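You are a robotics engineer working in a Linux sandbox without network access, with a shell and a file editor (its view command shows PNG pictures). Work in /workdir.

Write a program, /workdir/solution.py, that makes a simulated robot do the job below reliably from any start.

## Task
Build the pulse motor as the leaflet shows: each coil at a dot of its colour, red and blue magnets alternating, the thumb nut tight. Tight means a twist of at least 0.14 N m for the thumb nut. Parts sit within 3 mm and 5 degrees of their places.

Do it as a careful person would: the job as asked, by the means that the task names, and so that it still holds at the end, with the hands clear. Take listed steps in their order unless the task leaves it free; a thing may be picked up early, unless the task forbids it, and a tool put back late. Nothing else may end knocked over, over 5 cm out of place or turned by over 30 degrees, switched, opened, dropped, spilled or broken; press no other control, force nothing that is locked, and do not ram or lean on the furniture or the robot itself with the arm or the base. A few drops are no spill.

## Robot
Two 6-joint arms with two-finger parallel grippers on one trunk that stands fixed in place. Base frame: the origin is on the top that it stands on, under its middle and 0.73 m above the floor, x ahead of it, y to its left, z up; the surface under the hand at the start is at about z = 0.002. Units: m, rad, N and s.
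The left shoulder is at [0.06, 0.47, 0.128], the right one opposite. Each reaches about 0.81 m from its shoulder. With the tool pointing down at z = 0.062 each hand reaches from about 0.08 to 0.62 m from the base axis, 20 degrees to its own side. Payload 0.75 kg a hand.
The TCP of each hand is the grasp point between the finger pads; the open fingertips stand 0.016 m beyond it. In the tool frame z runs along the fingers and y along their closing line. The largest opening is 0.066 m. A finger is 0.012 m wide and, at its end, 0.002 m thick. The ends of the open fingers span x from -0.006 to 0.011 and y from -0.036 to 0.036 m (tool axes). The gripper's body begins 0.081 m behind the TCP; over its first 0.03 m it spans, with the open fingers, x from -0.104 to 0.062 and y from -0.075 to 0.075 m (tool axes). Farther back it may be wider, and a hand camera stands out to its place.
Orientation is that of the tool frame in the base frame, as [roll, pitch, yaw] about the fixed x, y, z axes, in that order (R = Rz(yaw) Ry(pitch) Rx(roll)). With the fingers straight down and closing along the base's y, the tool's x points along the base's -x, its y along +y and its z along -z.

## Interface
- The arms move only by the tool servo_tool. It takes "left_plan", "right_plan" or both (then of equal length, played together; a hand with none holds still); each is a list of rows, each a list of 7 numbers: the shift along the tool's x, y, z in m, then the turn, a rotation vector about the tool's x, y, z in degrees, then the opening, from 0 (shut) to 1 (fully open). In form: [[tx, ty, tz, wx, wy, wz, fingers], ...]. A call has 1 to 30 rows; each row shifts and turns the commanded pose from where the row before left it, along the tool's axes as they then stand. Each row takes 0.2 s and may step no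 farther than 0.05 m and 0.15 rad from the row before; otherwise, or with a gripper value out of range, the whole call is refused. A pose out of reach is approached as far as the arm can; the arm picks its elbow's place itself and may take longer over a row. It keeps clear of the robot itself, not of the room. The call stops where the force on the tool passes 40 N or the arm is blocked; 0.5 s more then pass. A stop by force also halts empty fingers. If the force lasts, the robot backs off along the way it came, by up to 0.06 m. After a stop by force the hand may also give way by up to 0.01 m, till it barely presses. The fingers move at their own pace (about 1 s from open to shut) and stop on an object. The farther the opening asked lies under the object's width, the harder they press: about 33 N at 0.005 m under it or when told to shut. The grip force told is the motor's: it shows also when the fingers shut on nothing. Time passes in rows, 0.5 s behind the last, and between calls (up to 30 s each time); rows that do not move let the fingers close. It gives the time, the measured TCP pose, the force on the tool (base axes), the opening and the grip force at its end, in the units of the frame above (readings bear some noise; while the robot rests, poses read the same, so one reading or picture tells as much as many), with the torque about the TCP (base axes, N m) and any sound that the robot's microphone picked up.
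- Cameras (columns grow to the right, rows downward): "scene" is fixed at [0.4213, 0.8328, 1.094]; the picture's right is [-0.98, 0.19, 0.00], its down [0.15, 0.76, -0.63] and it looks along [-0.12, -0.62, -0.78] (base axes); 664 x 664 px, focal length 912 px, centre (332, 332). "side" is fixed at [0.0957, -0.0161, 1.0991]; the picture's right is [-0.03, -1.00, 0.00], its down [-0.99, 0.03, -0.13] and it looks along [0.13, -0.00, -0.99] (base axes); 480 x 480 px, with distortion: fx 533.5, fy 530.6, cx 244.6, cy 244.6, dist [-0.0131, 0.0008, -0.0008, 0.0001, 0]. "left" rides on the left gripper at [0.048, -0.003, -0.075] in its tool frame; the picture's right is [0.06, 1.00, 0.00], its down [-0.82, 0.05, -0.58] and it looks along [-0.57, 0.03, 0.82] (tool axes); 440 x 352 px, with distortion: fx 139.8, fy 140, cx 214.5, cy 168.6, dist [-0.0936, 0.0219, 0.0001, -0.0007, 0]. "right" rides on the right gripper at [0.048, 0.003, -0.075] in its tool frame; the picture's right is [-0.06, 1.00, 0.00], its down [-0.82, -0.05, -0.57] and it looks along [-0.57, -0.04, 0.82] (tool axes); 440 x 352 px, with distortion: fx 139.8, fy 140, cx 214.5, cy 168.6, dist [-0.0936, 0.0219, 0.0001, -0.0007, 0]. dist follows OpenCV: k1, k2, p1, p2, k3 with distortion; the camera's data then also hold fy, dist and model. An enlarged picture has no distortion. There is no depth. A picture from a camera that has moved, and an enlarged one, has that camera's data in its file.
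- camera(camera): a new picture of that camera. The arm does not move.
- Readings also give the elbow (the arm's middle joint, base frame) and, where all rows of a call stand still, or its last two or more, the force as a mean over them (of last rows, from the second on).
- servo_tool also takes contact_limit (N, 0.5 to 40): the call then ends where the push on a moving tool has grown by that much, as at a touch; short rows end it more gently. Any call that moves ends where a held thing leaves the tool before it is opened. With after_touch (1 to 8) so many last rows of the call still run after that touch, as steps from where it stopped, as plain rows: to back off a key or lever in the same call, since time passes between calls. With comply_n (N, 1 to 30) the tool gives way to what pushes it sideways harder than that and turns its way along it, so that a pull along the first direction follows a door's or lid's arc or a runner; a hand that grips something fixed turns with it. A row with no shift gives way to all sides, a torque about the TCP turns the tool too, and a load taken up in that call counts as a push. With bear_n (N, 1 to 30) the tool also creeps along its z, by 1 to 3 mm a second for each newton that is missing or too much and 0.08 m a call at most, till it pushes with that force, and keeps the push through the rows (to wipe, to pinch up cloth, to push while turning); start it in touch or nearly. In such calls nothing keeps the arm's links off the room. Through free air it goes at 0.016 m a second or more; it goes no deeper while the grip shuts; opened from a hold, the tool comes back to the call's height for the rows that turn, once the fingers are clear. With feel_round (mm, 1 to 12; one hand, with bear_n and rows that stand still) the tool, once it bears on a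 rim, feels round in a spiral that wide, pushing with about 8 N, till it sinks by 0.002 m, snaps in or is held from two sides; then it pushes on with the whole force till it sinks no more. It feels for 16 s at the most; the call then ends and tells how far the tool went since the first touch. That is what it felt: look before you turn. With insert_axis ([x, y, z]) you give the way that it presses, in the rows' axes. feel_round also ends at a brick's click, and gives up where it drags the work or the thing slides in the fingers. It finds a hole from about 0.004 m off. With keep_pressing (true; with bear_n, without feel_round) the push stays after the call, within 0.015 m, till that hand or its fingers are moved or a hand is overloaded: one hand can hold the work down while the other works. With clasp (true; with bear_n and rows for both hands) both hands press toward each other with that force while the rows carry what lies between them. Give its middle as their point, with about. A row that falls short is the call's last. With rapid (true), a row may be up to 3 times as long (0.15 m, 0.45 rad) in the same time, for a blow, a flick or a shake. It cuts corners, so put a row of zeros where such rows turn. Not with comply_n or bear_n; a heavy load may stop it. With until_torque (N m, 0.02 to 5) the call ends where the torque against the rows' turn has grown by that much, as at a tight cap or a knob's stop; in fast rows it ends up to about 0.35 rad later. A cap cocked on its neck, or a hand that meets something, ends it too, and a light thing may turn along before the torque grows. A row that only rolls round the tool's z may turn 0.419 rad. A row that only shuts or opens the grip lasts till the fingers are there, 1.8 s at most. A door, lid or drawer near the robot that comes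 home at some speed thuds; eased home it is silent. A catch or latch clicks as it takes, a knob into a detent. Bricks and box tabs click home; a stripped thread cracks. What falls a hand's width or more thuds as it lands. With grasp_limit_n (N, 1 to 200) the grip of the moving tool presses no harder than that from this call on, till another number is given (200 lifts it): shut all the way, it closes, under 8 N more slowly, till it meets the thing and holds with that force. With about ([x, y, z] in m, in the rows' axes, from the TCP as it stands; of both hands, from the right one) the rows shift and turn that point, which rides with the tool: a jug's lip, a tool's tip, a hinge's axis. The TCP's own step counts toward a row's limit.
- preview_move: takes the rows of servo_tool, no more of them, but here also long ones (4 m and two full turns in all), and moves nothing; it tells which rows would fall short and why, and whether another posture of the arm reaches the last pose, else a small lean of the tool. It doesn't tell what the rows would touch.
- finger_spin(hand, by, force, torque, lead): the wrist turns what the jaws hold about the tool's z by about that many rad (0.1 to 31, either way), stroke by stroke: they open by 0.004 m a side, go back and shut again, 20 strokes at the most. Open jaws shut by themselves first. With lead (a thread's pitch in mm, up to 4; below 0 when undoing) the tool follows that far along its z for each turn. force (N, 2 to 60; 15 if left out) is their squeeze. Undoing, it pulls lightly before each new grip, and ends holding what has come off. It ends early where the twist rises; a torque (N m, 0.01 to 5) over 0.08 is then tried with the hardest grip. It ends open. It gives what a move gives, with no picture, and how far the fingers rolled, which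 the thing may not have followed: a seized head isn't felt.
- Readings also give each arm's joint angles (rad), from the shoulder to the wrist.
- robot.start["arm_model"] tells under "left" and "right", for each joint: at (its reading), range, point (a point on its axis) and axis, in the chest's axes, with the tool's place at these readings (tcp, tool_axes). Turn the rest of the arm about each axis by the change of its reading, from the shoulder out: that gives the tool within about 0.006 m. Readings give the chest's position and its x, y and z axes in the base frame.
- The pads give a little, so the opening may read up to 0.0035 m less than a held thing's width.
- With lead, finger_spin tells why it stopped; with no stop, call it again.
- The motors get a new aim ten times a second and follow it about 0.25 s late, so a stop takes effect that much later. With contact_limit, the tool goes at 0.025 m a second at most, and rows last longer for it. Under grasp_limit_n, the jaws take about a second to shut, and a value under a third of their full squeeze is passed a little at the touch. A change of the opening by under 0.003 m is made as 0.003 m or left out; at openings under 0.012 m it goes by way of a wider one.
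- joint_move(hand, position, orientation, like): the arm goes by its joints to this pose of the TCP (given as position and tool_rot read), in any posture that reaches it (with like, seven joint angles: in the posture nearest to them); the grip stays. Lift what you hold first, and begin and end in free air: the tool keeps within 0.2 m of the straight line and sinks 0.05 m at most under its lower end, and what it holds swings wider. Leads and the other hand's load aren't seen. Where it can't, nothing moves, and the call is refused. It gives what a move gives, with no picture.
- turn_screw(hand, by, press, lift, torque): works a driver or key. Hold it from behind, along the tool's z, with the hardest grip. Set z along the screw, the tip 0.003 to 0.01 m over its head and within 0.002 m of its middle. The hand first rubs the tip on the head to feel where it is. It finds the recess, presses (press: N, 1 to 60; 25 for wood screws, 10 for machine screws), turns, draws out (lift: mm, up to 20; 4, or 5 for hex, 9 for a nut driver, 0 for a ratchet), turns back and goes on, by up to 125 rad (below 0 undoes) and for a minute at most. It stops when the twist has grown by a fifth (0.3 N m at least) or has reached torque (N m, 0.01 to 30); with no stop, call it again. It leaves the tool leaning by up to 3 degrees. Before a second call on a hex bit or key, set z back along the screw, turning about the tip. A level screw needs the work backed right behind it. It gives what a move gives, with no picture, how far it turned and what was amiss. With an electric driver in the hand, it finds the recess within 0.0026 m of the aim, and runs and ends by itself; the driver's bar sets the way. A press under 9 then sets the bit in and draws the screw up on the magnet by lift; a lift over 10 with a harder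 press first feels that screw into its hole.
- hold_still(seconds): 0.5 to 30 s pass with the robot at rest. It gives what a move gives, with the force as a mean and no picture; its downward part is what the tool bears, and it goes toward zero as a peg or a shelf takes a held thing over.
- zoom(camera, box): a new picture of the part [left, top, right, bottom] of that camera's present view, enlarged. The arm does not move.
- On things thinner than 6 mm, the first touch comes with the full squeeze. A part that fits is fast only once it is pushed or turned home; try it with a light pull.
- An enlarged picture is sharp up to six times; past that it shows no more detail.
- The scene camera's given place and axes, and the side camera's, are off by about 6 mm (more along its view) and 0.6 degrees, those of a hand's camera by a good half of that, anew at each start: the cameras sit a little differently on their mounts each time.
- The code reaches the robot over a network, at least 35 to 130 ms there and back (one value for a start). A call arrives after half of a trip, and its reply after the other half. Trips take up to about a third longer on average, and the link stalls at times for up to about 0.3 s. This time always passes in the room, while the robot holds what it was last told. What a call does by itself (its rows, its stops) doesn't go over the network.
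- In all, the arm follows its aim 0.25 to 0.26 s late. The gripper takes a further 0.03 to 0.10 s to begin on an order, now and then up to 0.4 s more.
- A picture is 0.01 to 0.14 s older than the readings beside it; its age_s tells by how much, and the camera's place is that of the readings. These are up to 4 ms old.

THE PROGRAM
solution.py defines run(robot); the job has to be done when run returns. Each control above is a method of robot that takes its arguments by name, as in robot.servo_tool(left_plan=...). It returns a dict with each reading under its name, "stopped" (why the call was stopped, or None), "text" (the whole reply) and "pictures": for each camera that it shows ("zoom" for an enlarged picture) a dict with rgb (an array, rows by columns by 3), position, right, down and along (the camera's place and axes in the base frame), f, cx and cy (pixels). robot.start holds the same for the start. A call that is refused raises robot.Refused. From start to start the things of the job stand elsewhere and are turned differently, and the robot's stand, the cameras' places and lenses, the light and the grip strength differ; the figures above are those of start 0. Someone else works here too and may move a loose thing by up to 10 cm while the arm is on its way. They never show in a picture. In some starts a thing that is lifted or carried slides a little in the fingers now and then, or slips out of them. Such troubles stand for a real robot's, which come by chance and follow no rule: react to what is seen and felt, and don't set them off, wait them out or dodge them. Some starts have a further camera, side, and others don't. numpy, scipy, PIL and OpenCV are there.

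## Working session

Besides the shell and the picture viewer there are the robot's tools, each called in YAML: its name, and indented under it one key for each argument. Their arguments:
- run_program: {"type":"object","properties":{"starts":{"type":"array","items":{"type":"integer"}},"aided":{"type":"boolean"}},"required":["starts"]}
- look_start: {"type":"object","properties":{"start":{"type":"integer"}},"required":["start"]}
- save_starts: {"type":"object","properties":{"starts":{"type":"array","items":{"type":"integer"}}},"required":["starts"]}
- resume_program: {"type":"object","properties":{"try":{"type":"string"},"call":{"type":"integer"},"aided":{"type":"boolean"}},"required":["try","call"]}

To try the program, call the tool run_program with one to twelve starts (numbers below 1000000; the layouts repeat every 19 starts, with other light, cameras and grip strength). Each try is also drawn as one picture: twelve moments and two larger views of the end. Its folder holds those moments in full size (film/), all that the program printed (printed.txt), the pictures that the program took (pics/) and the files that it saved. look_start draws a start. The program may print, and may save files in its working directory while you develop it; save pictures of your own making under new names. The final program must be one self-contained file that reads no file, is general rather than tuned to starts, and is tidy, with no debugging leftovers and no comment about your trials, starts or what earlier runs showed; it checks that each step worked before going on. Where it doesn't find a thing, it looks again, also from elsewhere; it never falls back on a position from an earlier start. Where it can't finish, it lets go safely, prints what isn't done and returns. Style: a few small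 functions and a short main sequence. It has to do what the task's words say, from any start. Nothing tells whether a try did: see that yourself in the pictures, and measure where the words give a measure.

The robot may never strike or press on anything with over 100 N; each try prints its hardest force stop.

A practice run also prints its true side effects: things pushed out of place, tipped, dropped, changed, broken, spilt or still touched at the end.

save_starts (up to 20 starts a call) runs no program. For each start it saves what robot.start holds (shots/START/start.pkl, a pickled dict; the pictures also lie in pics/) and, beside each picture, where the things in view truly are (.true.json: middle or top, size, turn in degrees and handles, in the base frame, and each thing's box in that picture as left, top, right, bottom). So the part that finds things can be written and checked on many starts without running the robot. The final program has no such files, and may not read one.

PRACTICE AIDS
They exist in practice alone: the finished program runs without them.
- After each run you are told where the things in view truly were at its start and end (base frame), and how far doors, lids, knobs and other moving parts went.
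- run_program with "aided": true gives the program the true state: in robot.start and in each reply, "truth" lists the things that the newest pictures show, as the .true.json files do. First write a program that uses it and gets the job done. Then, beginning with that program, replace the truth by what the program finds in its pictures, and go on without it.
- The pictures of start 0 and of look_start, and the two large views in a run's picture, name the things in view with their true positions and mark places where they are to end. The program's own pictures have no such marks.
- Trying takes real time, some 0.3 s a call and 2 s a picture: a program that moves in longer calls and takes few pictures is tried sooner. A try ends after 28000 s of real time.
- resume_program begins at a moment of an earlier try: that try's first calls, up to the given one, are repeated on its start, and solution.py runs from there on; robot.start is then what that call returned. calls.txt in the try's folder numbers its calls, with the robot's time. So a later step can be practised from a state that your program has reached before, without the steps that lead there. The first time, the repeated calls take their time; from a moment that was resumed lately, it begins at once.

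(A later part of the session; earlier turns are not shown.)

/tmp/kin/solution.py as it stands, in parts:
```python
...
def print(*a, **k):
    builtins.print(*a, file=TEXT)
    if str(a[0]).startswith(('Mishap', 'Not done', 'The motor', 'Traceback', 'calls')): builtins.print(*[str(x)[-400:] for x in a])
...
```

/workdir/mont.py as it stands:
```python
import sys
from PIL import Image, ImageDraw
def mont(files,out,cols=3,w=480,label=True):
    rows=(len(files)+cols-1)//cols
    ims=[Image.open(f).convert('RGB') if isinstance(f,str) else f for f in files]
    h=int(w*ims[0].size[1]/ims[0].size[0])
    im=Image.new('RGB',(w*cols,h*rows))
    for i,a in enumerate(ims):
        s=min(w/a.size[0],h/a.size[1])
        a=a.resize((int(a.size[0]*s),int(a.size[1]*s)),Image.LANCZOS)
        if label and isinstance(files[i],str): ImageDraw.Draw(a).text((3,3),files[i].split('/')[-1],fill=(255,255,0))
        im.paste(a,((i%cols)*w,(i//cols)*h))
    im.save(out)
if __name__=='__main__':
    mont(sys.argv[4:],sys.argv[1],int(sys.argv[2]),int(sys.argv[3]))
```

```bash
cd /workdir && cat src/f_find.py
```

```text
# ---------------------------------------------------------------- finding things

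COLUMNS = (550, 400, 240, 80)
TILES = [np.array([x, y, 0]) for i, y in enumerate((-80, -240, -400, 80, 240, 400)) for x in COLUMNS[::(-1) ** i]]
CLEAR, DOUBTFUL = 0.72, 0.55  # shares of a shape's edges that show in a picture
OTHER_KIT = 370               # beyond this y lie another kit's parts


@dataclass(eq=False)
class Find(Thing):
    quality: float
    view: View


def picture_of(arm, shape, T, margin, past=()):
    ends = 3 + margin * np.sin(tilt(T))
    points = around(T, shape.radius + margin, -ends, min(shape.height, 40) + ends)
    return arm.look(points, [arm.carried()] if arm.load else past)


def measure(arm, shape, guesses, span, least=0.5, past=()):
    """The pose of a shape near one of the guesses, from a close picture; None if it is not there."""
    T, quality = best_fit(picture_of(arm, shape, guesses[0], span + 3, past), shape, guesses, span)
    return T if quality > least else None


def heights(T):
    return [up(z) @ T for z in (0, -4, 4)]


def headings(shape, T):
    return [T @ about_z(angle) for angle in np.arange(0, shape.repeat or 0.01, 0.07)]


def attitudes(shape, place):
    """The poses in which a part that has fallen may rest on a place."""
    slopes = [0.25] if shape is ROTOR else np.pi / 6 * np.arange(1, 7 if shape is NUT else 4)
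    counts = [1 + 2 * int(3 + 4.5 * np.sin(slope)) for slope in slopes]
    return [pose(place)] + [shape.resting(place, slope, 2 * np.pi * i / count)
                            for slope, count in zip(slopes, counts) for i in range(count)]


def in_line(view, places, others):
    """Which of the places show at the same spot of the picture as one of the others."""
    rays = np.reshape(others, (-1, 3)) - view.camera[:3, 3]
    return (norm(np.cross(places[..., None, :] - view.camera[:3, 3], rays), axis=-1) < 12 * norm(rays, axis=1)).any(-1)


def candidates(view, shape, guesses, known):
    """For each of a few new spots of the picture that look like the shape, the poses that it may have there."""
    hits = np.reshape(search(view, shape, guesses, 90), (-1, 4, 4))
    middles = hits[:, :3] @ (0, 0, shape.height / 2, 1)
    left = ~in_line(view, middles, known)
    for _ in range(4):
        if left.any():
            group = left & in_line(view, middles, middles[left][0])
            left &= ~group
            T, quality = max([refine(view, shape, hit, (3, 3, 8, *[0.05 + 0.1 * tilt(hit)] * 3), (4, 3, 2, 2))
                              for hit in hits[group][:12]], key=lambda fit: fit[1])
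            if quality > 0.5:
                yield [T, *hits[group][:12]]


def spot(bench, arm, view, shape, guesses):
    """The new things of a shape in the picture of a tile, each with how clear it is at a closer look."""
    finds = []
    for poses in candidates(view, shape, guesses, bench.known(shape)):
        close = picture_of(arm, shape, poses[0], 7, bench.motor if shape.grip else ())
        T, quality = best_fit(close, shape, poses, 4)
        quality -= 2 * max(0, 0.52 - colour_share(close, shape, T)[0])
        if quality > (0.82 if T[1, 3] > OTHER_KIT else DOUBTFUL):
            finds.append(Find(shape, T if shape.repeat else steadied(T, 0.2), quality, view))
    return finds


def view_tile(bench, tile):
    arm = bench.nearest_arm(tile)
    bench.overlook(arm, tile, 280)
    return arm, arm.look(around(pose(tile), 135, 0, 20))


def tiles_near(place, tiles=TILES):
    return sorted(tiles, key=lambda tile: norm(tile[:2] - place[:2]))


def admit(bench, finds, least, fallen):
    """Notes the finds that are clearer than that as loose parts, the clearest first; gives the other finds."""
    for find in sorted(finds, key=lambda find: -find.quality):
        at_motor = fallen and min(thing.distance(find.middle) for thing in bench.motor) < 25
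        rests = -7 < find.low < (100 if at_motor else 14) and bench.clearance(find.middle[None]) > -8
        wanted = bench.lacks(find.shape) and not in_line(find.view, find.middle, bench.known(find.shape))
        print('  found', find.shape.name, find.middle, 'q %.2f' % find.quality, 'tilt %.0f' % np.degrees(tilt(find.pose)), 'low %.1f' % find.low, 'room %.1f' % bench.clearance(find.middle[None]), rests, wanted) if find.quality > least else None  #D
        if find.quality > least and rests and wanted:
            if not fallen or tell_ends(bench, find) > (0.5 if at_motor else CLEAR):
                bench.loose.append(Thing(find.shape, find.pose))
    return [find for find in finds if find.quality <= least]


def survey(bench, shapes, tiles, fallen=False):
    """Looks over tile after tile till none of these shapes is lacking; doubtful finds count only at the end."""
    finds = []
    for tile in tiles:
        lacking = [shape for shape in dict.fromkeys(shapes) if bench.lacks(shape)]
        if lacking and bench.clearance(around(pose(tile), 90, 0, 0)[:, None]).max() > 0:
            arm, view = view_tile(bench, tile)
            at_motor = fallen and norm(tile[:2] - bench.motor[0].pose[:2, 3]) < 110
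            places = [tile + (0, 0, z) for z in ((1, 18, 44, 70, 88) if at_motor else [1])]
            for shape in sorted(lacking, key=lambda shape: -shape.radius):
                poses = [T for place in places for T in (attitudes(shape, place) if fallen else [pose(place)])]
                finds += spot(bench, arm, view, shape, [guess for T in poses for guess in headings(shape, T)])
                finds = admit(bench, finds, CLEAR, fallen)
    admit(bench, finds, DOUBTFUL, fallen)


def tell_ends(bench, part):
    """Looks at an end of a part, which is bare metal at the foot of a magnet or the nut; gives how clear it is."""
    arm, shape = bench.nearest_arm(part.middle), part.shape
    bench.overlook(arm, part.middle, 190, part.pose[:3, 2])
    view = picture_of(arm, shape, part.pose, 9, bench.motor)
    ways = sorted([part.pose, part.pose @ shape.flip], key=lambda T: T[:3, 2] @ (view.camera[:3, 3] - part.middle))
    foot_on, top_on = (best_fit(view, shape, heights(T) + [T @ up(-5), T @ up(5)], 6) for T in ways)
    end = view.pixels(around(top_on[0], 6, shape.height, shape.height))[None]
    bare = sample(view.has(shape.marks[0][3]), end).sum() < 0.35 * sample(view.open, end).sum()
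    print('  ends foot %.2f top %.2f colour %.1f of %.1f' % (foot_on[1], top_on[1], sample(view.has(shape.marks[0][3]), end).sum(), sample(view.open, end).sum()))  #D
    T, quality = foot_on if shape in (NUT, *MAGNETS.values()) and (bare or foot_on[1] > top_on[1] + 0.1) else top_on
    part.pose = steadied(T, 0.1)
    print('  ends', part.middle, part.pose[:3, 2])  #D
    return quality


def hunt(bench, shape):
    """Looks for a stray part outward from the hand, each time from elsewhere; gives whether it has turned up."""
    place, aside = bench.out[0].tool()[:3, 3] * (1, 1, 0), next(bench.asides)
    sight(bench, bench.out[0])
    tiles = [tile + aside for tile in tiles_near(place, [place, bench.motor[0].pose[:3, 3] * (1, 1, 0), *TILES])]
    survey(bench, [shape], tiles, fallen=True)
    if bench.lacks(shape):  # it may have been taken for another part
        bench.loose = []
        survey(bench, [seat.shape for seat in bench.to_do], tiles)
    return not bench.lacks(shape)


def find_base(bench):
    for tile in tiles_near(np.mean(TILES, axis=0)):
        arm, view = view_tile(bench, tile)
        guesses = [T for z in (0, -10, 10) for T in headings(BASE, pose(tile) @ up(z))]
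        for find in spot(bench, arm, view, BASE, guesses):
            return Thing(BASE, find.pose)
    raise Trouble("the base is nowhere to be seen")


def find_leaflets(bench, y):
    """The leaflet that stands along the bench's far side at about that y, as a list of one or none."""
    fits, place = [], (500, y, 0)
    for x, aside in ((410, -70), (410, 70), (370, 0)):
        arm = bench.nearest_arm((x, y + aside))
        bench.travel(arm, down((x, y + aside, 290), lean=-0.6))
        view = arm.look(np.mgrid[-100:131:230, -330:331:660, 0:151:150].reshape(3, -1).T + place)
        guesses = [pose(place, (0, 0, angle)) for angle in np.arange(-0.2, 0.2, 0.015)]
        fits.append(best_fit(view, LEAFLET, guesses, 120, (10, 10, 1, 0.003, 0.01, 0.05)))
        if fits[-1][1] > 0.8:
            break
    T, quality = max(fits, key=lambda fit: fit[1])
    return [Thing(LEAFLET, T)] if quality > 0.5 else []


def fit_arms(arms, sightings, guess):
    """Sets the joints' offsets and the cameras' mounts so that all sightings agree on the base's pose."""
    usual = [0.02, 0.01, 0.01, 0.05, 0.05, 0.05, 2.5, 2.5, 2.5, 0.006, 0.006, 0.006]
    scale = np.r_[usual, usual, 20, 20, 1, 0.003, 0.003, 0.1]

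    def misses(unknowns):
        *each, base = np.split(unknowns * scale, [12, 24])
        for arm, x in zip(arms, each):
            arm.offsets, arm.mount = x[:6], arm.drawn_mount @ pose(x[6:9], x[9:])
        to_base = inv(guess @ pose(base[:3], base[3:]))
        errors = [twist(to_base @ arm.tool(joints) @ arm.mount @ seen) for arm, joints, seen in sightings]
        return np.r_[np.ravel(np.divide(errors, [0.3, 0.3, 0.3, 0.003, 0.003, 0.002])), unknowns]

    best = least_squares(misses, 0 * scale, loss="soft_l1", ftol=1e-4).x
    return guess @ pose(*np.split((best * scale)[24:], 2)), np.sqrt(np.mean(misses(best) ** 2))


def viewpoints(arm, spot):
    """Tool poses from which the hand's camera sees a spot from all sides, slanted as far as the arm's reach needs."""
    x, y, _ = spot - arm.shoulder
    frame, slants = pose((*spot[:2], 0)) @ about_z(np.arctan2(y, x)), sorted(np.arange(-6, 9) / 10, key=abs)
    for back, heading, lean in ((120, 2.7, 0), (100, 2, 0), (50, 1.1, 0), (10, 0, 0), (80, 0, -0.5),
                                (50, -1.1, 0), (100, -2.2, 0)):
        poses = [frame @ about_y(-slant) @ down((-back, 0, 140), heading, lean) for slant in slants]
        yield max([up(max(0, 140 - T[2, 3])) @ T for T in poses], key=lambda T: min(0, arm.leeway(T)))


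def plate_colour(view, T):
    """The shares of red, green and blue that the base's grey plate has in a picture."""
    uv = view.pixels(np.vstack([around(T, radius, PLATE, PLATE) for radius in (18, 26, 34, 62)]))[None]
    colour = np.median([(0.5, 0.5, 0.5), *sample(view.rgb, uv)[sample(view.open, uv) > 0.9]], axis=0) + 0.005
    return colour / colour.mean()


def calibrate(bench, base):
    """Shows the base to both hand cameras from all sides; gives whether all sightings agree."""
    sightings, guess, aside = [], level(base.pose), next(bench.asides)
    guess[2, 3] = 2
    for arm in sorted(bench.arms, key=lambda arm: arm not in bench.out):
        for viewpoint in viewpoints(arm, base.pose[:3, 3] + np.divide(aside, 2)):
            bench.travel(arm, viewpoint)
            guesses = [base.pose @ pose((0, 0, z), (0, 0, angle)) for z in (0, -7, 7) for angle in (0, -0.06, 0.06)]
            view = picture_of(arm, BASE, base.pose, 33)
            T, quality = best_fit(view, BASE, guesses, 30, (30, 30, 30, 1, 1, 1))
            if quality > 0.6:
                sightings.append((arm, arm.joints, inv(view.camera) @ T))
                arm.greys.append(plate_colour(view, T))
                base.pose, misfit = fit_arms(bench.arms, sightings, guess)
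        if sum(sighting[0] is arm for sighting in sightings) < 5 or misfit > 2:
            return False
    print('misfit', misfit, [(np.median(a.greys, 0), np.std(a.greys[1:], 0)) for a in bench.arms])  #D
    return True


def get_bearings(bench):
    """Finds the base, learns from it where the hands truly are, then finds the leaflets and the parts."""
    bench.motor = [find_base(bench)]
    if not calibrate(bench, bench.motor[0]):
        raise Trouble("the views of the base do not agree")
    others, ours = find_leaflets(bench, 600), find_leaflets(bench, 0)
    if not ours:
        raise Trouble("the leaflet is nowhere to be seen")
    bench.leaflets, bench.walls.pose[0, 3] = ours + others, ours[0].pose[0, 3] + WALL_BEHIND_LEAFLET
    survey(bench, [seat.shape for seat in SEATS], TILES)
    for t in bench.leaflets + bench.motor: print('FOUND', t.shape.name, t.pose[:3, 3], np.degrees(twist(t.pose)[3:]).round())  #D
    return True


def sight(bench, arm):
    """Measures where the motor stands now: its rotor, or its base while it has none."""
    host = bench.motor[-1]
    for distance, span, aside in [(235, 8, (0, 0))] + [(320, 110, aside) for aside in [(0, 0), *90 * circle(4)]]:
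        guess = pose((*aside, 0)) @ level(host.pose)
        bench.overlook(arm, guess[:3, 3], distance - guess[2, 3])
        T = measure(arm, host.shape, headings(host.shape, guess), span, least=0.45)
        if T is not None:
            for thing in bench.motor[:-1]:
                thing.pose[:2, 3] = T[:2, 3]
            print('  host', twist(inv(host.pose) @ T) * [1, 1, 1, 57, 57, 57], T[:3, 3])  #D
            host.pose = T
            return sight(bench, arm) if span > 10 else None
    raise Trouble(f"the {host.shape.name} is nowhere to be seen")
```

```bash
cd /workdir && cat src/a_geom.py src/b_parts.py; cat hooks.py mkres.py build.sh
```

```text
"""Builds the pulse motor. Lengths are in mm, angles in rad, poses are 4 x 4 matrices."""
from contextlib import suppress
from dataclasses import dataclass, field, replace
from itertools import cycle

import cv2
import numpy as np
from numpy.linalg import inv, norm
from scipy.optimize import least_squares
from scipy.spatial.distance import cdist
from scipy.spatial.transform import Rotation


class Trouble(Exception):
    """A step did not work out."""


class BadHold(Trouble):
    """A part has to be set down and taken anew."""


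# ---------------------------------------------------------------- poses

def pose(shift=(0, 0, 0), turn=(0, 0, 0)):
    T = np.eye(4)
    T[:3, :3], T[:3, 3] = cv2.Rodrigues(np.array(turn, float))[0], shift
    return T


def twist(T):
    """The shift and the rotation vector of a pose."""
    return np.r_[T[:3, 3], Rotation.from_matrix(T[:3, :3]).as_rotvec()]


def up(height):
    return pose((0, 0, height))


def about_y(angle):
    return pose(turn=(0, angle, 0))


def about_z(angle):
    return pose(turn=(0, 0, angle))


def apply(T, points):
    return np.asarray(points, float) @ T[:3, :3].T + T[:3, 3]


def tilt(T):
    return np.arccos(np.clip(T[2, 2], -1, 1))


def level(T):
    """The upright pose at the same place and with the same heading."""
    return pose(T[:3, 3], (0, 0, np.arctan2(T[1, 0] - T[0, 1], T[0, 0] + T[1, 1])))


def steadied(T, slope):
    """A measured pose, taken as upright if it slopes less than that."""
    return level(T) if tilt(T) < slope else T


def circle(count):
    angles = np.arange(count) * 2 * np.pi / count
    return np.c_[np.cos(angles), np.sin(angles)]


def around(T, radius, foot, top):
    """Points on a cylinder about a pose's z."""
    return apply(T, [(x, y, z) for x, y in radius * circle(16) for z in (foot, top)])


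# ---------------------------------------------------------------- the kit

COLOURS = {  # lowest and highest hue, saturation and brightness
    "red": ((-20, 0.22, 0.2), (16, 1, 1)), "orange": ((10, 0.3, 0.35), (42, 1, 1)),
    "brass": ((20, 0.2, 0.2), (64, 1, 1)), "yellow": ((39, 0.22, 0.4), (70, 1, 1)),
    "green": ((95, 0.2, 0.2), (158, 1, 1)), "blue": ((204, 0.25, 0.12), (255, 1, 1)),
    "purple": ((258, 0.13, 0.15), (330, 1, 1)), "white": ((-30, 0, 0.55), (330, 0.24, 1)),
    "grey": ((-30, 0, 0.15), (330, 0.3, 1)), "glare": ((-30, 0, 0.8), (330, 0.25, 1))}


@dataclass(eq=False)
class Shape:
    """A kind of thing, in a frame of its own at the middle of its foot."""
    name: str
    rings: list                                 # level circular edges: x, y, radius, z
    drums: list                                 # solid upright cylinders: x, y, radius, foot, top
    marks: list                                 # coloured spots: x, y, z, colour
    lines: list = field(default_factory=list)   # straight edges
    repeat: float = 0                           # the turn after which it looks the same; 0 if round
    grip: tuple = None                          # its width between the fingers, and their tips' height

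    @property
    def radius(self):
        return max(np.hypot(x, y) + radius for x, y, radius, _, _ in self.drums)

    @property
    def height(self):
        return max(drum[-1] for drum in self.drums)

    @property
    def flip(self):
        return pose((0, 0, self.height), (0, np.pi, 0))

    def distance(self, points):
        x, y, z = np.moveaxis(points, -1, 0)
        return np.min([np.maximum(np.hypot(x - a, y - b) - radius, np.maximum(foot - z, z - top))
                       for a, b, radius, foot, top in self.drums], axis=0)

    def width(self, held):
        """Its size between the fingers when it has that pose in the tool's frame."""
        return self.height if abs(held[1, 2]) > 0.7 else self.grip[0]

    def resting(self, place, slope=0.0, heading=0.0):
        """Its pose when it rests on a place with its axis sloping that far from the vertical."""
        lift = self.radius * np.sin(slope) + self.height / 2 * np.cos(slope)
        return pose(place) @ up(lift) @ about_z(heading) @ about_y(slope) @ up(-self.height / 2)

    def joined(self, other, place):
        """This shape with another one standing on it."""
        x, y, z = place
        return replace(self, rings=self.rings + [np.add(ring, (x, y, 0, z)) for ring in other.rings],
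                       drums=self.drums + [np.add(drum, (x, y, 0, z, z)) for drum in other.drums],
                       marks=self.marks + [(*np.add(mark[:3], place), mark[3]) for mark in other.marks[:8:2]],
                       repeat=2 * np.pi)


class Board(Shape):
    """The leaflet: its foot edge runs along y, and it leans back along x."""

    def distance(self, points):
        x, y, z = np.moveaxis(points, -1, 0)
        return np.max([0.5 * z - 0.866 * x, abs(y) - 210, z - 265], axis=0) - 10


class Walls(Shape):
    """The room's corner, with one wall ahead and one to the right."""

    def distance(self, points):
        return np.minimum(-points[..., 0], points[..., 1])


class Wheel(Shape):
    """The rotor: it is open between its rim, hub, cups and spokes."""

    def distance(self, points):
        across, along = np.moveaxis(np.sort(abs(points[..., :2])), -1, 0)
        out = np.hypot(across, along)
        window = np.min([59 - out, out - 15, np.hypot(across, along - 48) - 13.8, across - 7], axis=0)
        return np.maximum(super().distance(points), window)


def at(centres, *items):
    return [(*centre, *item) for centre in centres for item in items]


def round_part(name, colour, rings, drums, tips, face=None):
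    radius, _, top = drums[0]
    marks = at(0.75 * radius * circle(8), (top, face or colour)) + at(radius * circle(12), (0.55 * top, colour))
    return Shape(name, at(AXIS, *rings), at(AXIS, *drums), marks, grip=(2 * radius, tips))


AXIS, PEGS, DOTS, CUPS = [(0, 0)], 48 * circle(6), 71.5 * circle(6), 48 * circle(4)
TERMINALS = [(-15, -86), (0, -86), (15, -86)]
DOT_COLOURS = ["yellow", "green", "white"] * 2
PLATE, PEG_TOP, SHAFT_TOP, CUP_FLOOR, CUP_TOP = 16, 38, 89, 3, 12

BASE = Shape("base",
             at(AXIS, (77.8, PLATE), (78.9, 14.8), (3, SHAFT_TOP)) + at(DOTS, (5.2, PLATE))
             + at(PEGS, (5.05, 36), (3.4, PEG_TOP)) + at(TERMINALS, (3.7, 22)),
             at(AXIS, (78.9, 2, 14.8), (4.2, PLATE, 86), (3, 86, SHAFT_TOP)) + at(PEGS, (5.05, PLATE, 36))
             + at(TERMINALS, (9.5, 17, 20)),
             [(*dot, PLATE, colour) for dot, colour in zip(DOTS, DOT_COLOURS)]
             + at([(-8, -81), (8, -81)], (20, "orange")), repeat=2 * np.pi)
SHAFT_END = Shape("shaft", at(AXIS, (3, 19)), at(AXIS, (4.2, 0, 16), (3, 16, 19)), [])
ROTOR = Wheel("rotor",
              at(AXIS, (4.4, 28), (11.1, 28), (15, 27.5), (59, 6.8), (64, 6.4)) + at(CUPS, (10.4, 10.9), (13.8, 11.5)),
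              at(AXIS, (15, 6.4, 27.5), (64, 0, 6.4)) + at(CUPS, (13.8, 6.4, 10.9)),
              at(13 * circle(8), (28, "grey")), repeat=np.pi / 2, grip=(30, 11))
SPACER = round_part("spacer", "brass", [(4.4, 26), (9, 25.5), (9, 0.5), (4.4, 0)], [(9, 0.5, 25.5)], 9,
                    "brass or glare")
COLLAR = round_part("collar", "orange", [(4.4, 10), (11, 9.5), (11, 0.5), (4.4, 0)], [(11, 0.5, 9.5)], 2)
NUT = round_part("thumb nut", "purple", [(4.3, 18), (13.5, 17.5), (13.5, 5.5), (9, 0.5), (4.3, 0)],
                 [(13.5, 5.5, 17.5), (9, 0.5, 5.5)], 5)
COILS = {colour: round_part(colour + " coil", colour, [(5.4, 22), (17, 22), (17, 19.5), (17, 2.5), (17, 0), (5.4, 0)],
                            [(17, 19.5, 22), (17, 0, 2.5), (16.3, 2.5, 19.5)], 6) for colour in DOT_COLOURS}
MAGNETS = {colour: round_part(colour + " magnet", colour, [(9, 24), (10, 23), (10, 1), (9, 0), (7.5, 0)],
                              [(10, 1, 23), (9, 0, 1)], 12) for colour in ("red", "blue")}
LEAFLET = Board("leaflet", [], [], [(2, y, 4, "white") for y in range(-200, 201, 25)],
                [[(0, y, 0), (0, y + 30, 0)] for y in range(-210, 210, 30)]
                + [[(0.577 * z, y, z), (0.577 * (z + 30), y, z + 30)] for y in (-210, 210) for z in range(0, 240, 30)],
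                repeat=2 * np.pi)
WALLS, WALL_BEHIND_LEAFLET = Walls("walls", [], [], []), 195
STANDS = Shape("robot", [], [(0, 0, 55, 0, 110), (-25, 0, 35, 0, 200), (-60, 0, 40, 0, 500),
                             (60, 470, 105, 0, 25), (60, -470, 105, 0, 25), (60, 470, 65, 0, 160),
                             (60, -470, 65, 0, 160)], [])


@dataclass(eq=False)
class Thing:
    shape: Shape
    pose: np.ndarray

    @property
    def middle(self):
        return apply(self.pose, (0, 0, self.shape.height / 2))

    @property
    def hull(self):
        return around(self.pose, self.shape.radius, 0, self.shape.height)

    @property
    def low(self):
        return self.hull[:, 2].min()

    @property
    def on_motor(self):
        return self.low > PLATE - 4

    def distance(self, points):
        return self.shape.distance(apply(inv(self.pose), points))

    def drums_over(self, height):
        """Points round as much of each of its slim drums as lies above a height."""
        hulls = [around(self.pose @ pose((x, y, 0)), *size) for x, y, *size in self.shape.drums if size[0] < 40]
        return [np.maximum(hull, (-np.inf, -np.inf, height)) for hull in hulls if hull[:, 2].max() > height]


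@dataclass(eq=False)
class Seat:
    """Where a part belongs on the base or rotor, and how high above that it meets its peg, cup or shaft."""
    shape: Shape
    place: tuple
    mouth: float


SEATS = [Seat(SPACER, (0, 0, PLATE), SHAFT_TOP - PLATE),
         *[Seat(COILS[colour], (*peg, PLATE), PEG_TOP - PLATE) for peg, colour in zip(PEGS, DOT_COLOURS)],
         Seat(ROTOR, (0, 0, PLATE + 26), SHAFT_TOP - PLATE - 26),
         *[Seat(MAGNETS["red"], (*cup, CUP_FLOOR), CUP_TOP - CUP_FLOOR) for cup in CUPS[0::2]],
         *[Seat(MAGNETS["blue"], (*cup, CUP_FLOOR), CUP_TOP - CUP_FLOOR) for cup in CUPS[1::2]],
         Seat(COLLAR, (0, 0, 28), 19), Seat(NUT, (0, 0, 38), 9)]

# ======== development hooks
import pickle, time, traceback, io, builtins
from PIL import Image
np.set_printoptions(precision=2, suppress=True, linewidth=200)
LOG = []
TEXT = io.StringIO()
def print(*a, **k):
    builtins.print(*a, file=TEXT)
    if str(a[0]).startswith(('Mishap', 'Not done', 'The motor', 'Traceback', 'calls')): builtins.print(*[str(x)[-400:] for x in a])
_View = View.__init__
def _vinit(self, picture, camera, screens, grey):
    _View(self, picture, camera, screens, grey)
    b = io.BytesIO(); Image.fromarray(picture['rgb']).save(b, 'PNG', compress_level=3)
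    self.entry = dict(png=b.getvalue(), f=picture['f'], cx=picture['cx'], cy=picture['cy'], camera=camera, screens=screens, grey=grey, fits=[])
    self.number = len(LOG); LOG.append(self.entry)
View.__init__ = _vinit
def _note(view, shape, guess, T, q):
    view.entry['fits'].append((dict(vars(shape)), guess, T, q))
    print('   [pic %d %s q %.2f c %.2f]' % (view.number, shape.name, q, colour_share(view, shape, T, np.zeros((1, 3)))[0]))
View.note = _note
class Spy:
    def __init__(s, robot): s._r = robot; s.n = 0; s.last = robot.start; s.real = 0
    def __getattr__(s, name):
        f = getattr(s._r, name)
        if name in ('start', 'Refused'): return f
        def g(**k):
            if s.n > 1400: raise RuntimeError('too many calls')
            t = time.time(); r = f(**k); s.n += 1; s.real += time.time() - t
            if 't' in r: s.last = r
            if r.get('truth'): s.truth = r['truth']
            text = [l for l in r['text'].split('\n') if l and not l.startswith(('left', 'right', 'chest', 't:'))]
            if name not in ('zoom', 'camera') and text: print('   <%d %s %s>' % (s.n, name, ' | '.join(text)[:600]))
            F = max([norm(r.get(side + '_wrist_force', [0])) for side in ('left', 'right')])
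            if F > 25: print('   FORCE', s.n, r['left_wrist_force'], r['right_wrist_force'])
            return r
        return g
def dev_run(robot, main):
    spy = Spy(robot); t = time.time()
    try: main(spy)
    except Exception: print(traceback.format_exc())
    finally:
        print('calls', spy.n, 'pics', len(LOG), 'sim t', spy.last.get('t'), 'real', round(time.time() - t), 'in calls', round(spy.real))
        pickle.dump(LOG, open('log.pkl', 'wb')); open('log.txt', 'w').write(TEXT.getvalue())

def save_state(bench, robot, name):
    print('STATE', name, robot.n, robot.last.get('t'))
    A = [{k: (v if k != 'load' or v is None else (v.shape.name, v.pose)) for k, v in vars(a).items() if k not in ('robot', 'reply')} for a in bench.arms]
    for a, x in zip(bench.arms, A): x['reply'] = {k: v for k, v in a.reply.items() if k != 'pictures'}; x['lens'] = dict(a.lens, rgb=np.zeros(a.lens['rgb'].shape[:2] + (0,)))
    f = lambda L: [(dict(vars(t.shape)), t.pose) for t in L]
    pickle.dump((A, f([bench.stands, bench.walls, *bench.leaflets]), f(bench.loose), f(bench.motor), [a.side for a in bench.out], len(bench.done)), open(name + '.pkl', 'wb'))
def load_state(robot, data, done=None):
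    A, fixed, loose, motor, out, *n = pickle.loads(data); done = n[0] if n else done
    N = {s.name: s for s in [seat.shape for seat in SEATS] + [LEAFLET, STANDS, WALLS]}
    bench = Bench.__new__(Bench); bench.arms = []
    for x in A:
        a = Arm.__new__(Arm); vars(a).update(x); a.robot = robot
        if a.load: a.load = Thing(N[a.load[0]], a.load[1])
        bench.arms.append(a)
    fixed, bench.loose = [[Thing(N[d['name']], T) for d, T in L] for L in (fixed, loose)]
    bench.stands, bench.leaflets = fixed[0], [t for t in fixed if t.shape is LEAFLET]
    bench.walls = Thing(WALLS, pose((min([t.pose[0, 3] + 195 for t in bench.leaflets if t.pose[1, 3] < 300], default=665), -590, 0)))
    for a in bench.arms: vars(a).setdefault('bumps', []); vars(a).setdefault('greys', [np.ones(3)])
    bench.motor = [Thing((Wheel if d['name'] == 'rotor' else Shape)(**d), T) for d, T in motor]; bench.out = [a for a in bench.arms if a.side in out]
    if done is None: done = 14 - len(bench.loose)
    bench.to_do = SEATS[done:]; bench.done = [(bench.motor[i > 7], SEATS[i]) for i in range(done)]
    bench.asides = cycle([(0, 0, 0), (35, 20, 0), (-35, 20, 0), (0, -40, 0)])
    return bench
_run = run
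def run(robot): dev_run(robot, _run)
import sys,base64
# mkres.py body.py state.pkl ... -> x_res.py (the state is chosen by the arms' joints)
d=[base64.b64encode(open(f,'rb').read()).decode() for f in sys.argv[2:]]
open('x_res.py','w').write("import base64\nSTATES=[base64.b64decode(x) for x in %r]\n"%d+open(sys.argv[1]).read()+"""
def pick(r): return min(STATES,key=lambda s:sum(norm(a['joints']-np.array(r.start[a['side']+'_joint angles'])[JOINTS]) for a in pickle.loads(s)[0]))
def run(robot): dev_run(robot, lambda r: body(r, load_state(r, pick(r))))
""")
#!/bin/bash
# build.sh dev [extra.py] | final
cd /workdir
if [ "$1" = final ]; then cat src/*.py | grep -v '#D$' > solution.py; else cat src/*.py hooks.py $2 > solution.py; fi
python3 -c "import solution"
```

```bash
cd /workdir && ls runs | tail -20; cat runs/042_start105/printed.txt; sed -n 415,460p runs/042_start105/calls.txt | cut -c1-260
```

```text
040_start3009
040_start3011
040_start3013
040_start3015
040_start3017
041_start3011
042_start100
042_start101
042_start102
042_start103
042_start104
042_start105
042_start106
042_start107
042_start108
042_start109
042_start98
042_start99
043_start105
044_start105
Mishap: the white coil slid in the fingers.
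Mishap: the right arm stopped: stopped in row 18 (right hand): the force on the tool passed its limit at 40 N (the readings are from after the stop); the commanded pose is now the measured one.
Mishap: the right arm stopped: stopped in row 10 (right hand): the force on the tool passed its limit at 40 N (the readings are from after the stop); the commanded pose is now the measured one.
Mishap: the right arm stopped: stopped in row 16 (right hand): the force on the tool passed its limit at 40 N (the readings are from after the stop); the commanded pose is now the measured one.
Mishap: the right arm stopped: stopped in row 13 (right hand): the force on the tool passed its limit at 40 N (the readings are from after the stop); the commanded pose is now the measured one.
Mishap: the right arm stopped: stopped in row 7 (right hand): the force on the tool passed its limit at 40 N (the readings are from after the stop); the commanded pose is now the measured one.
Mishap: the right arm stopped: stopped in row 11 (right hand): the force on the tool passed its limit at 40 N (the readings are from after the stop); the commanded pose is now the measured one.
Mishap: the right arm stopped: stopped in row 14 (right hand): the force on the tool passed its limit at 40 N (the readings are from after the stop); the commanded pose is now the measured one.
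Mishap: the right arm stopped: stopped in row 6 (right hand): the force on the tool passed its limit at 40 N (the readings are from after the stop); the commanded pose is now the measured one.
Mishap: the right arm stopped: stopped in row 5 (right hand): the force on the tool passed its limit at 40 N (the readings are from after the stop); the commanded pose is now the measured one.
Mishap: the right arm stopped: stopped in row 9 (right hand): the arm was blocked (hand on something outside); the commanded pose is now the measured one.
Mishap: the right arm stopped: stopped in row 9 (right hand): the force on the tool passed its limit at 43 N (the readings are from after the stop); the commanded pose is now the measured one.
Mishap: the right arm stopped: stopped in row 6 (right hand): the force on the tool passed its limit at 40 N (the readings are from after the stop); the commanded pose is now the measured one.
Mishap: the right arm stopped: stopped in row 6 (right hand): the force on the tool passed its limit at 40 N (the readings are from after the stop); the commanded pose is now the measured one.
Mishap: the right arm stopped: stopped in row 9 (right hand): the force on the tool passed its limit at 45 N (the readings are from after the stop); the commanded pose is now the measured one.
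Mishap: the right arm stopped: stopped in row 9 (right hand): the force on the tool passed its limit at 47 N (the readings are from after the stop); the commanded pose is now the measured one.
Not done: thumb nut.
415 684.7 s servo_tool
416 686.1 s servo_tool
417 686.2 s zoom
418 690.1 s servo_tool
419 690.2 s zoom
420 697.4 s servo_tool
421 700.4 s servo_tool
422 700.6 s zoom
423 700.8 s zoom
424 703.0 s servo_tool
425 703.8 s servo_tool
426 704.6 s servo_tool
427 705.4 s servo_tool
428 706.2 s servo_tool
429 716.8 s servo_tool
430 717.7 s servo_tool
431 718.5 s servo_tool
432 719.5 s servo_tool
433 720.9 s servo_tool
434 721.0 s zoom
435 728.2 s servo_tool
436 732.6 s servo_tool
437 736.0 s servo_tool
438 736.0 s zoom
439 737.9 s servo_tool
440 738.7 s servo_tool
441 739.5 s servo_tool
442 740.5 s servo_tool
443 741.7 s servo_tool
444 741.8 s zoom
445 746.5 s servo_tool
446 747.3 s servo_tool
447 748.1 s joint_move
448 749.4 s servo_tool
449 752.5 s servo_tool
450 753.2 s servo_tool
451 754.1 s joint_move
452 755.5 s servo_tool
453 759.5 s servo_tool
454 760.2 s servo_tool
455 761.1 s joint_move
456 762.5 s servo_tool
457 775.0 s servo_tool
458 775.8 s servo_tool
459 776.6 s joint_move
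460 778.0 s servo_tool
```

```bash
cd /workdir && cat ed.py; cat dev.py; cat x_body.py | head -60
```

```text
import re
def sub(f,a,b,n=1):
    s=open(f).read(); assert s.count(a)>=1,(f,a); open(f,'w').write(s.replace(a,b) if n==0 else s.replace(a,b,n))
def fn(f,name,new):
    s=open(f).read(); m=re.search(r'^def '+name+r'\(.*?(?=\n\n\n|\n*\Z)',s,re.S|re.M); assert m,name
    open(f,'w').write(s[:m.start()]+new.strip('\n')+s[m.end():])
import pickle,sys,glob,io,itertools,time
for _f in sorted(glob.glob('/workdir/src/*.py')): exec(compile(open(_f).read(),_f,'exec'))
from PIL import Image,ImageDraw
from mont import mont
View.note=lambda v,s,g,T,q:setattr(v,'q',q)
np.set_printoptions(precision=2,suppress=True,linewidth=200)
def V(e):
    rgb=np.array(Image.open(io.BytesIO(e['png'])));v=View(dict(e,rgb=rgb),e['camera'],e['screens'],e.get('grey',np.ones(3)));v.soft=v.rgb;v.rgb=rgb;return v
def log(run): return pickle.load(open(f'/workdir/runs/{run}/log.pkl','rb'))
def draw(v,items,k=2,text=''):
    rgb=v.rgb.copy();rgb[cv2.morphologyEx(v.open,cv2.MORPH_GRADIENT,np.ones((2,2)))>0]=(0,255,0)
    im=Image.fromarray(rgb).resize((v.rgb.shape[1]*k,v.rgb.shape[0]*k),Image.BICUBIC);d=ImageDraw.Draw(im)
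    for (sh,T),col in zip(items,itertools.cycle([(255,0,255),(0,255,255),(255,255,0),(0,255,0)])):
        for u in (outline(v,sh,T)[1]+.5)*k-.5: d.ellipse([u[0]-1,u[1]-1,u[0]+1,u[1]+1],fill=col)
    d.text((8,8),text,fill=(255,0,0),font_size=14*k);return im
def show(L,ids,out='v/a.png',cols=4,w=440,n=1):
    ims=[]
    for i in ids:
        e=L[i];f=sorted(e['fits'],key=lambda f:-f[3])[:n]
        ims.append(draw(V(e),[(Shape(**x[0]),x[2]) for x in f],2,f'{i} '+' '.join('%s %.2f'%(x[0]['name'],x[3]) for x in f)))
    mont(ims,out,min(cols,len(ims)),w)
if __name__=='__main__': show(log(sys.argv[1]),[int(x) for x in sys.argv[2:]])
def body(robot, bench):
    recover(bench, False)
    builtins.print('done', persist(bench, advance))
```

```bash
cd /workdir && cat runs/044_start105/printed.txt | cut -c1-250 | head -40; cat > x_lift.py <<'EOF'
import numpy as np
def run(robot):
    r = robot.start
    z0 = r['right_position'][2]
    print(r['right_position'], r['right_wrist_force'], r['right_finger_gap'])
    for i in range(10):
        r = robot.servo_tool(right_plan=[[0, 0, -0.005, 0, 0, 0, 0]])
        print(15 + 5 * (i + 1), round(1000 * (r['right_position'][2] - z0), 1), r['right_position'], r['right_wrist_force'], r['right_finger_gap'], r['stopped'])
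        if r['stopped']: break
EOF
cp x_lift.py solution.py
```

```text
{'left_position': [0.3327, 0.4321, 0.1519], 'left_wrist_force': [2.9, -0.6, -0.3], 'left_grasp_force': 0.1, 'right_position': [0.3542, 0.0036, 0.1131], 'right_wrist_force': [-6.8, -9.7, -7.8], 'right_grasp_force': 33.0, 'chest position': [0.0, -0.000
```

resume_program:
  try: "042_start105"
  call: 443

```text
start 105: the program ran to its end; ended at 750 s after 10 calls; force stops 0; side effects: pm nut is still touched; pm magnet1 does not stay where it was left; picture: runs/045_start105/film.png
truly, at the start (base frame, m): stator base middle [0.354, 0.008, 0.047], turned -91.0 degrees; yellow stator coil middle [0.21, 0.138, 0.013], turned -25.0 degrees; green stator coil middle [0.335, 0.215, 0.013], turned -40.0 degrees; white stator coil middle [0.392, 0.134, 0.013], turned -61.0 degrees; yellow stator coil middle [0.397, 0.215, 0.013], turned 3.0 degrees; green stator coil middle [0.252, 0.212, 0.013], turned 124.0 degrees; white stator coil middle [0.205, 0.027, 0.013], turned -101.0 degrees; brass spacer middle [0.468, 0.021, 0.015], turned 165.0 degrees; magnet rotor middle [0.372, -0.195, 0.016], turned 169.0 degrees; red magnet plug middle [0.229, -0.258, 0.014], turned 159.0 degrees; blue magnet plug middle [0.105, -0.278, 0.012], turned -53.0 degrees; red magnet plug middle [0.3, -0.305, 0.014], turned 0.0 degrees; blue magnet plug middle [0.238, -0.149, 0.014], turned -166.0 degrees; thrust collar middle [0.412, 0.263, 0.007], turned -102.0 degrees; thumb nut middle [0.489, 0.223, 0.011], turned -104.0 degrees; leaflet middle [0.619, 0.01, 0.133], turned -90.0 degrees
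truly, at the end (base frame, m): stator base middle [0.347, -0.004, 0.089], turned -83.0 degrees; yellow stator coil middle [0.36, -0.05, 0.071], turned -9.0 degrees; green stator coil middle [0.311, 0.017, 0.072], turned -154.0 degrees; white stator coil middle [0.393, 0.026, 0.07], turned -3.0 degrees; yellow stator coil middle [0.349, 0.046, 0.071], turned 29.0 degrees; green stator coil middle [0.398, -0.022, 0.07], turned -170.0 degrees; white stator coil middle [0.316, -0.031, 0.072], turned -46.0 degrees; brass spacer middle [0.355, -0.002, 0.073], turned 162.0 degrees; magnet rotor middle [0.355, -0.003, 0.1], turned -105.0 degrees; red magnet plug middle [0.401, -0.016, 0.1], turned 13.0 degrees; blue magnet plug middle [0.368, 0.043, 0.101], turned -169.0 degrees; red magnet plug middle [0.309, 0.01, 0.102], turned 82.0 degrees; blue magnet plug middle [0.343, -0.049, 0.101], turned 138.0 degrees; thrust collar middle [0.356, -0.003, 0.119], turned 4.0 degrees; thumb nut middle [0.356, -0.003, 0.14], turned 12.0 degrees; voltmeter middle [0.303, 0.448, 0.014], turned -86.0 degrees
[0.3542, 0.0036, 0.1131] [-6.8, -9.7, -7.8] 0.0257
20 -0.3 [0.3527, 0.0014, 0.1128] [-8.2, -12.0, -12.1] 0.0257 None
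25 1.8 [0.3524, 0.0012, 0.1149] [-8.1, -12.4, -15.3] 0.0257 None
30 5.8 [0.3525, 0.0012, 0.1189] [-8.1, -13.1, -16.1] 0.0257 None
35 11.1 [0.3528, 0.0015, 0.1242] [-9.9, -13.0, -16.0] 0.0257 None
40 17.0 [0.3532, 0.002, 0.1301] [-9.3, -13.1, -16.1] 0.0257 None
45 21.7 [0.3532, 0.0018, 0.1348] [-9.4, -12.9, -15.4] 0.0257 None
50 27.4 [0.3539, 0.0024, 0.1405] [-8.5, -12.6, -15.0] 0.0257 None
55 32.6 [0.3539, 0.0025, 0.1457] [-7.6, -11.4, -15.7] 0.0257 None
60 37.4 [0.3543, 0.0027, 0.1505] [-7.5, -10.9, -14.7] 0.0257 None
65 42.5 [0.3538, 0.0021, 0.1556] [-5.6, -9.7, -14.4] 0.0257 None
```

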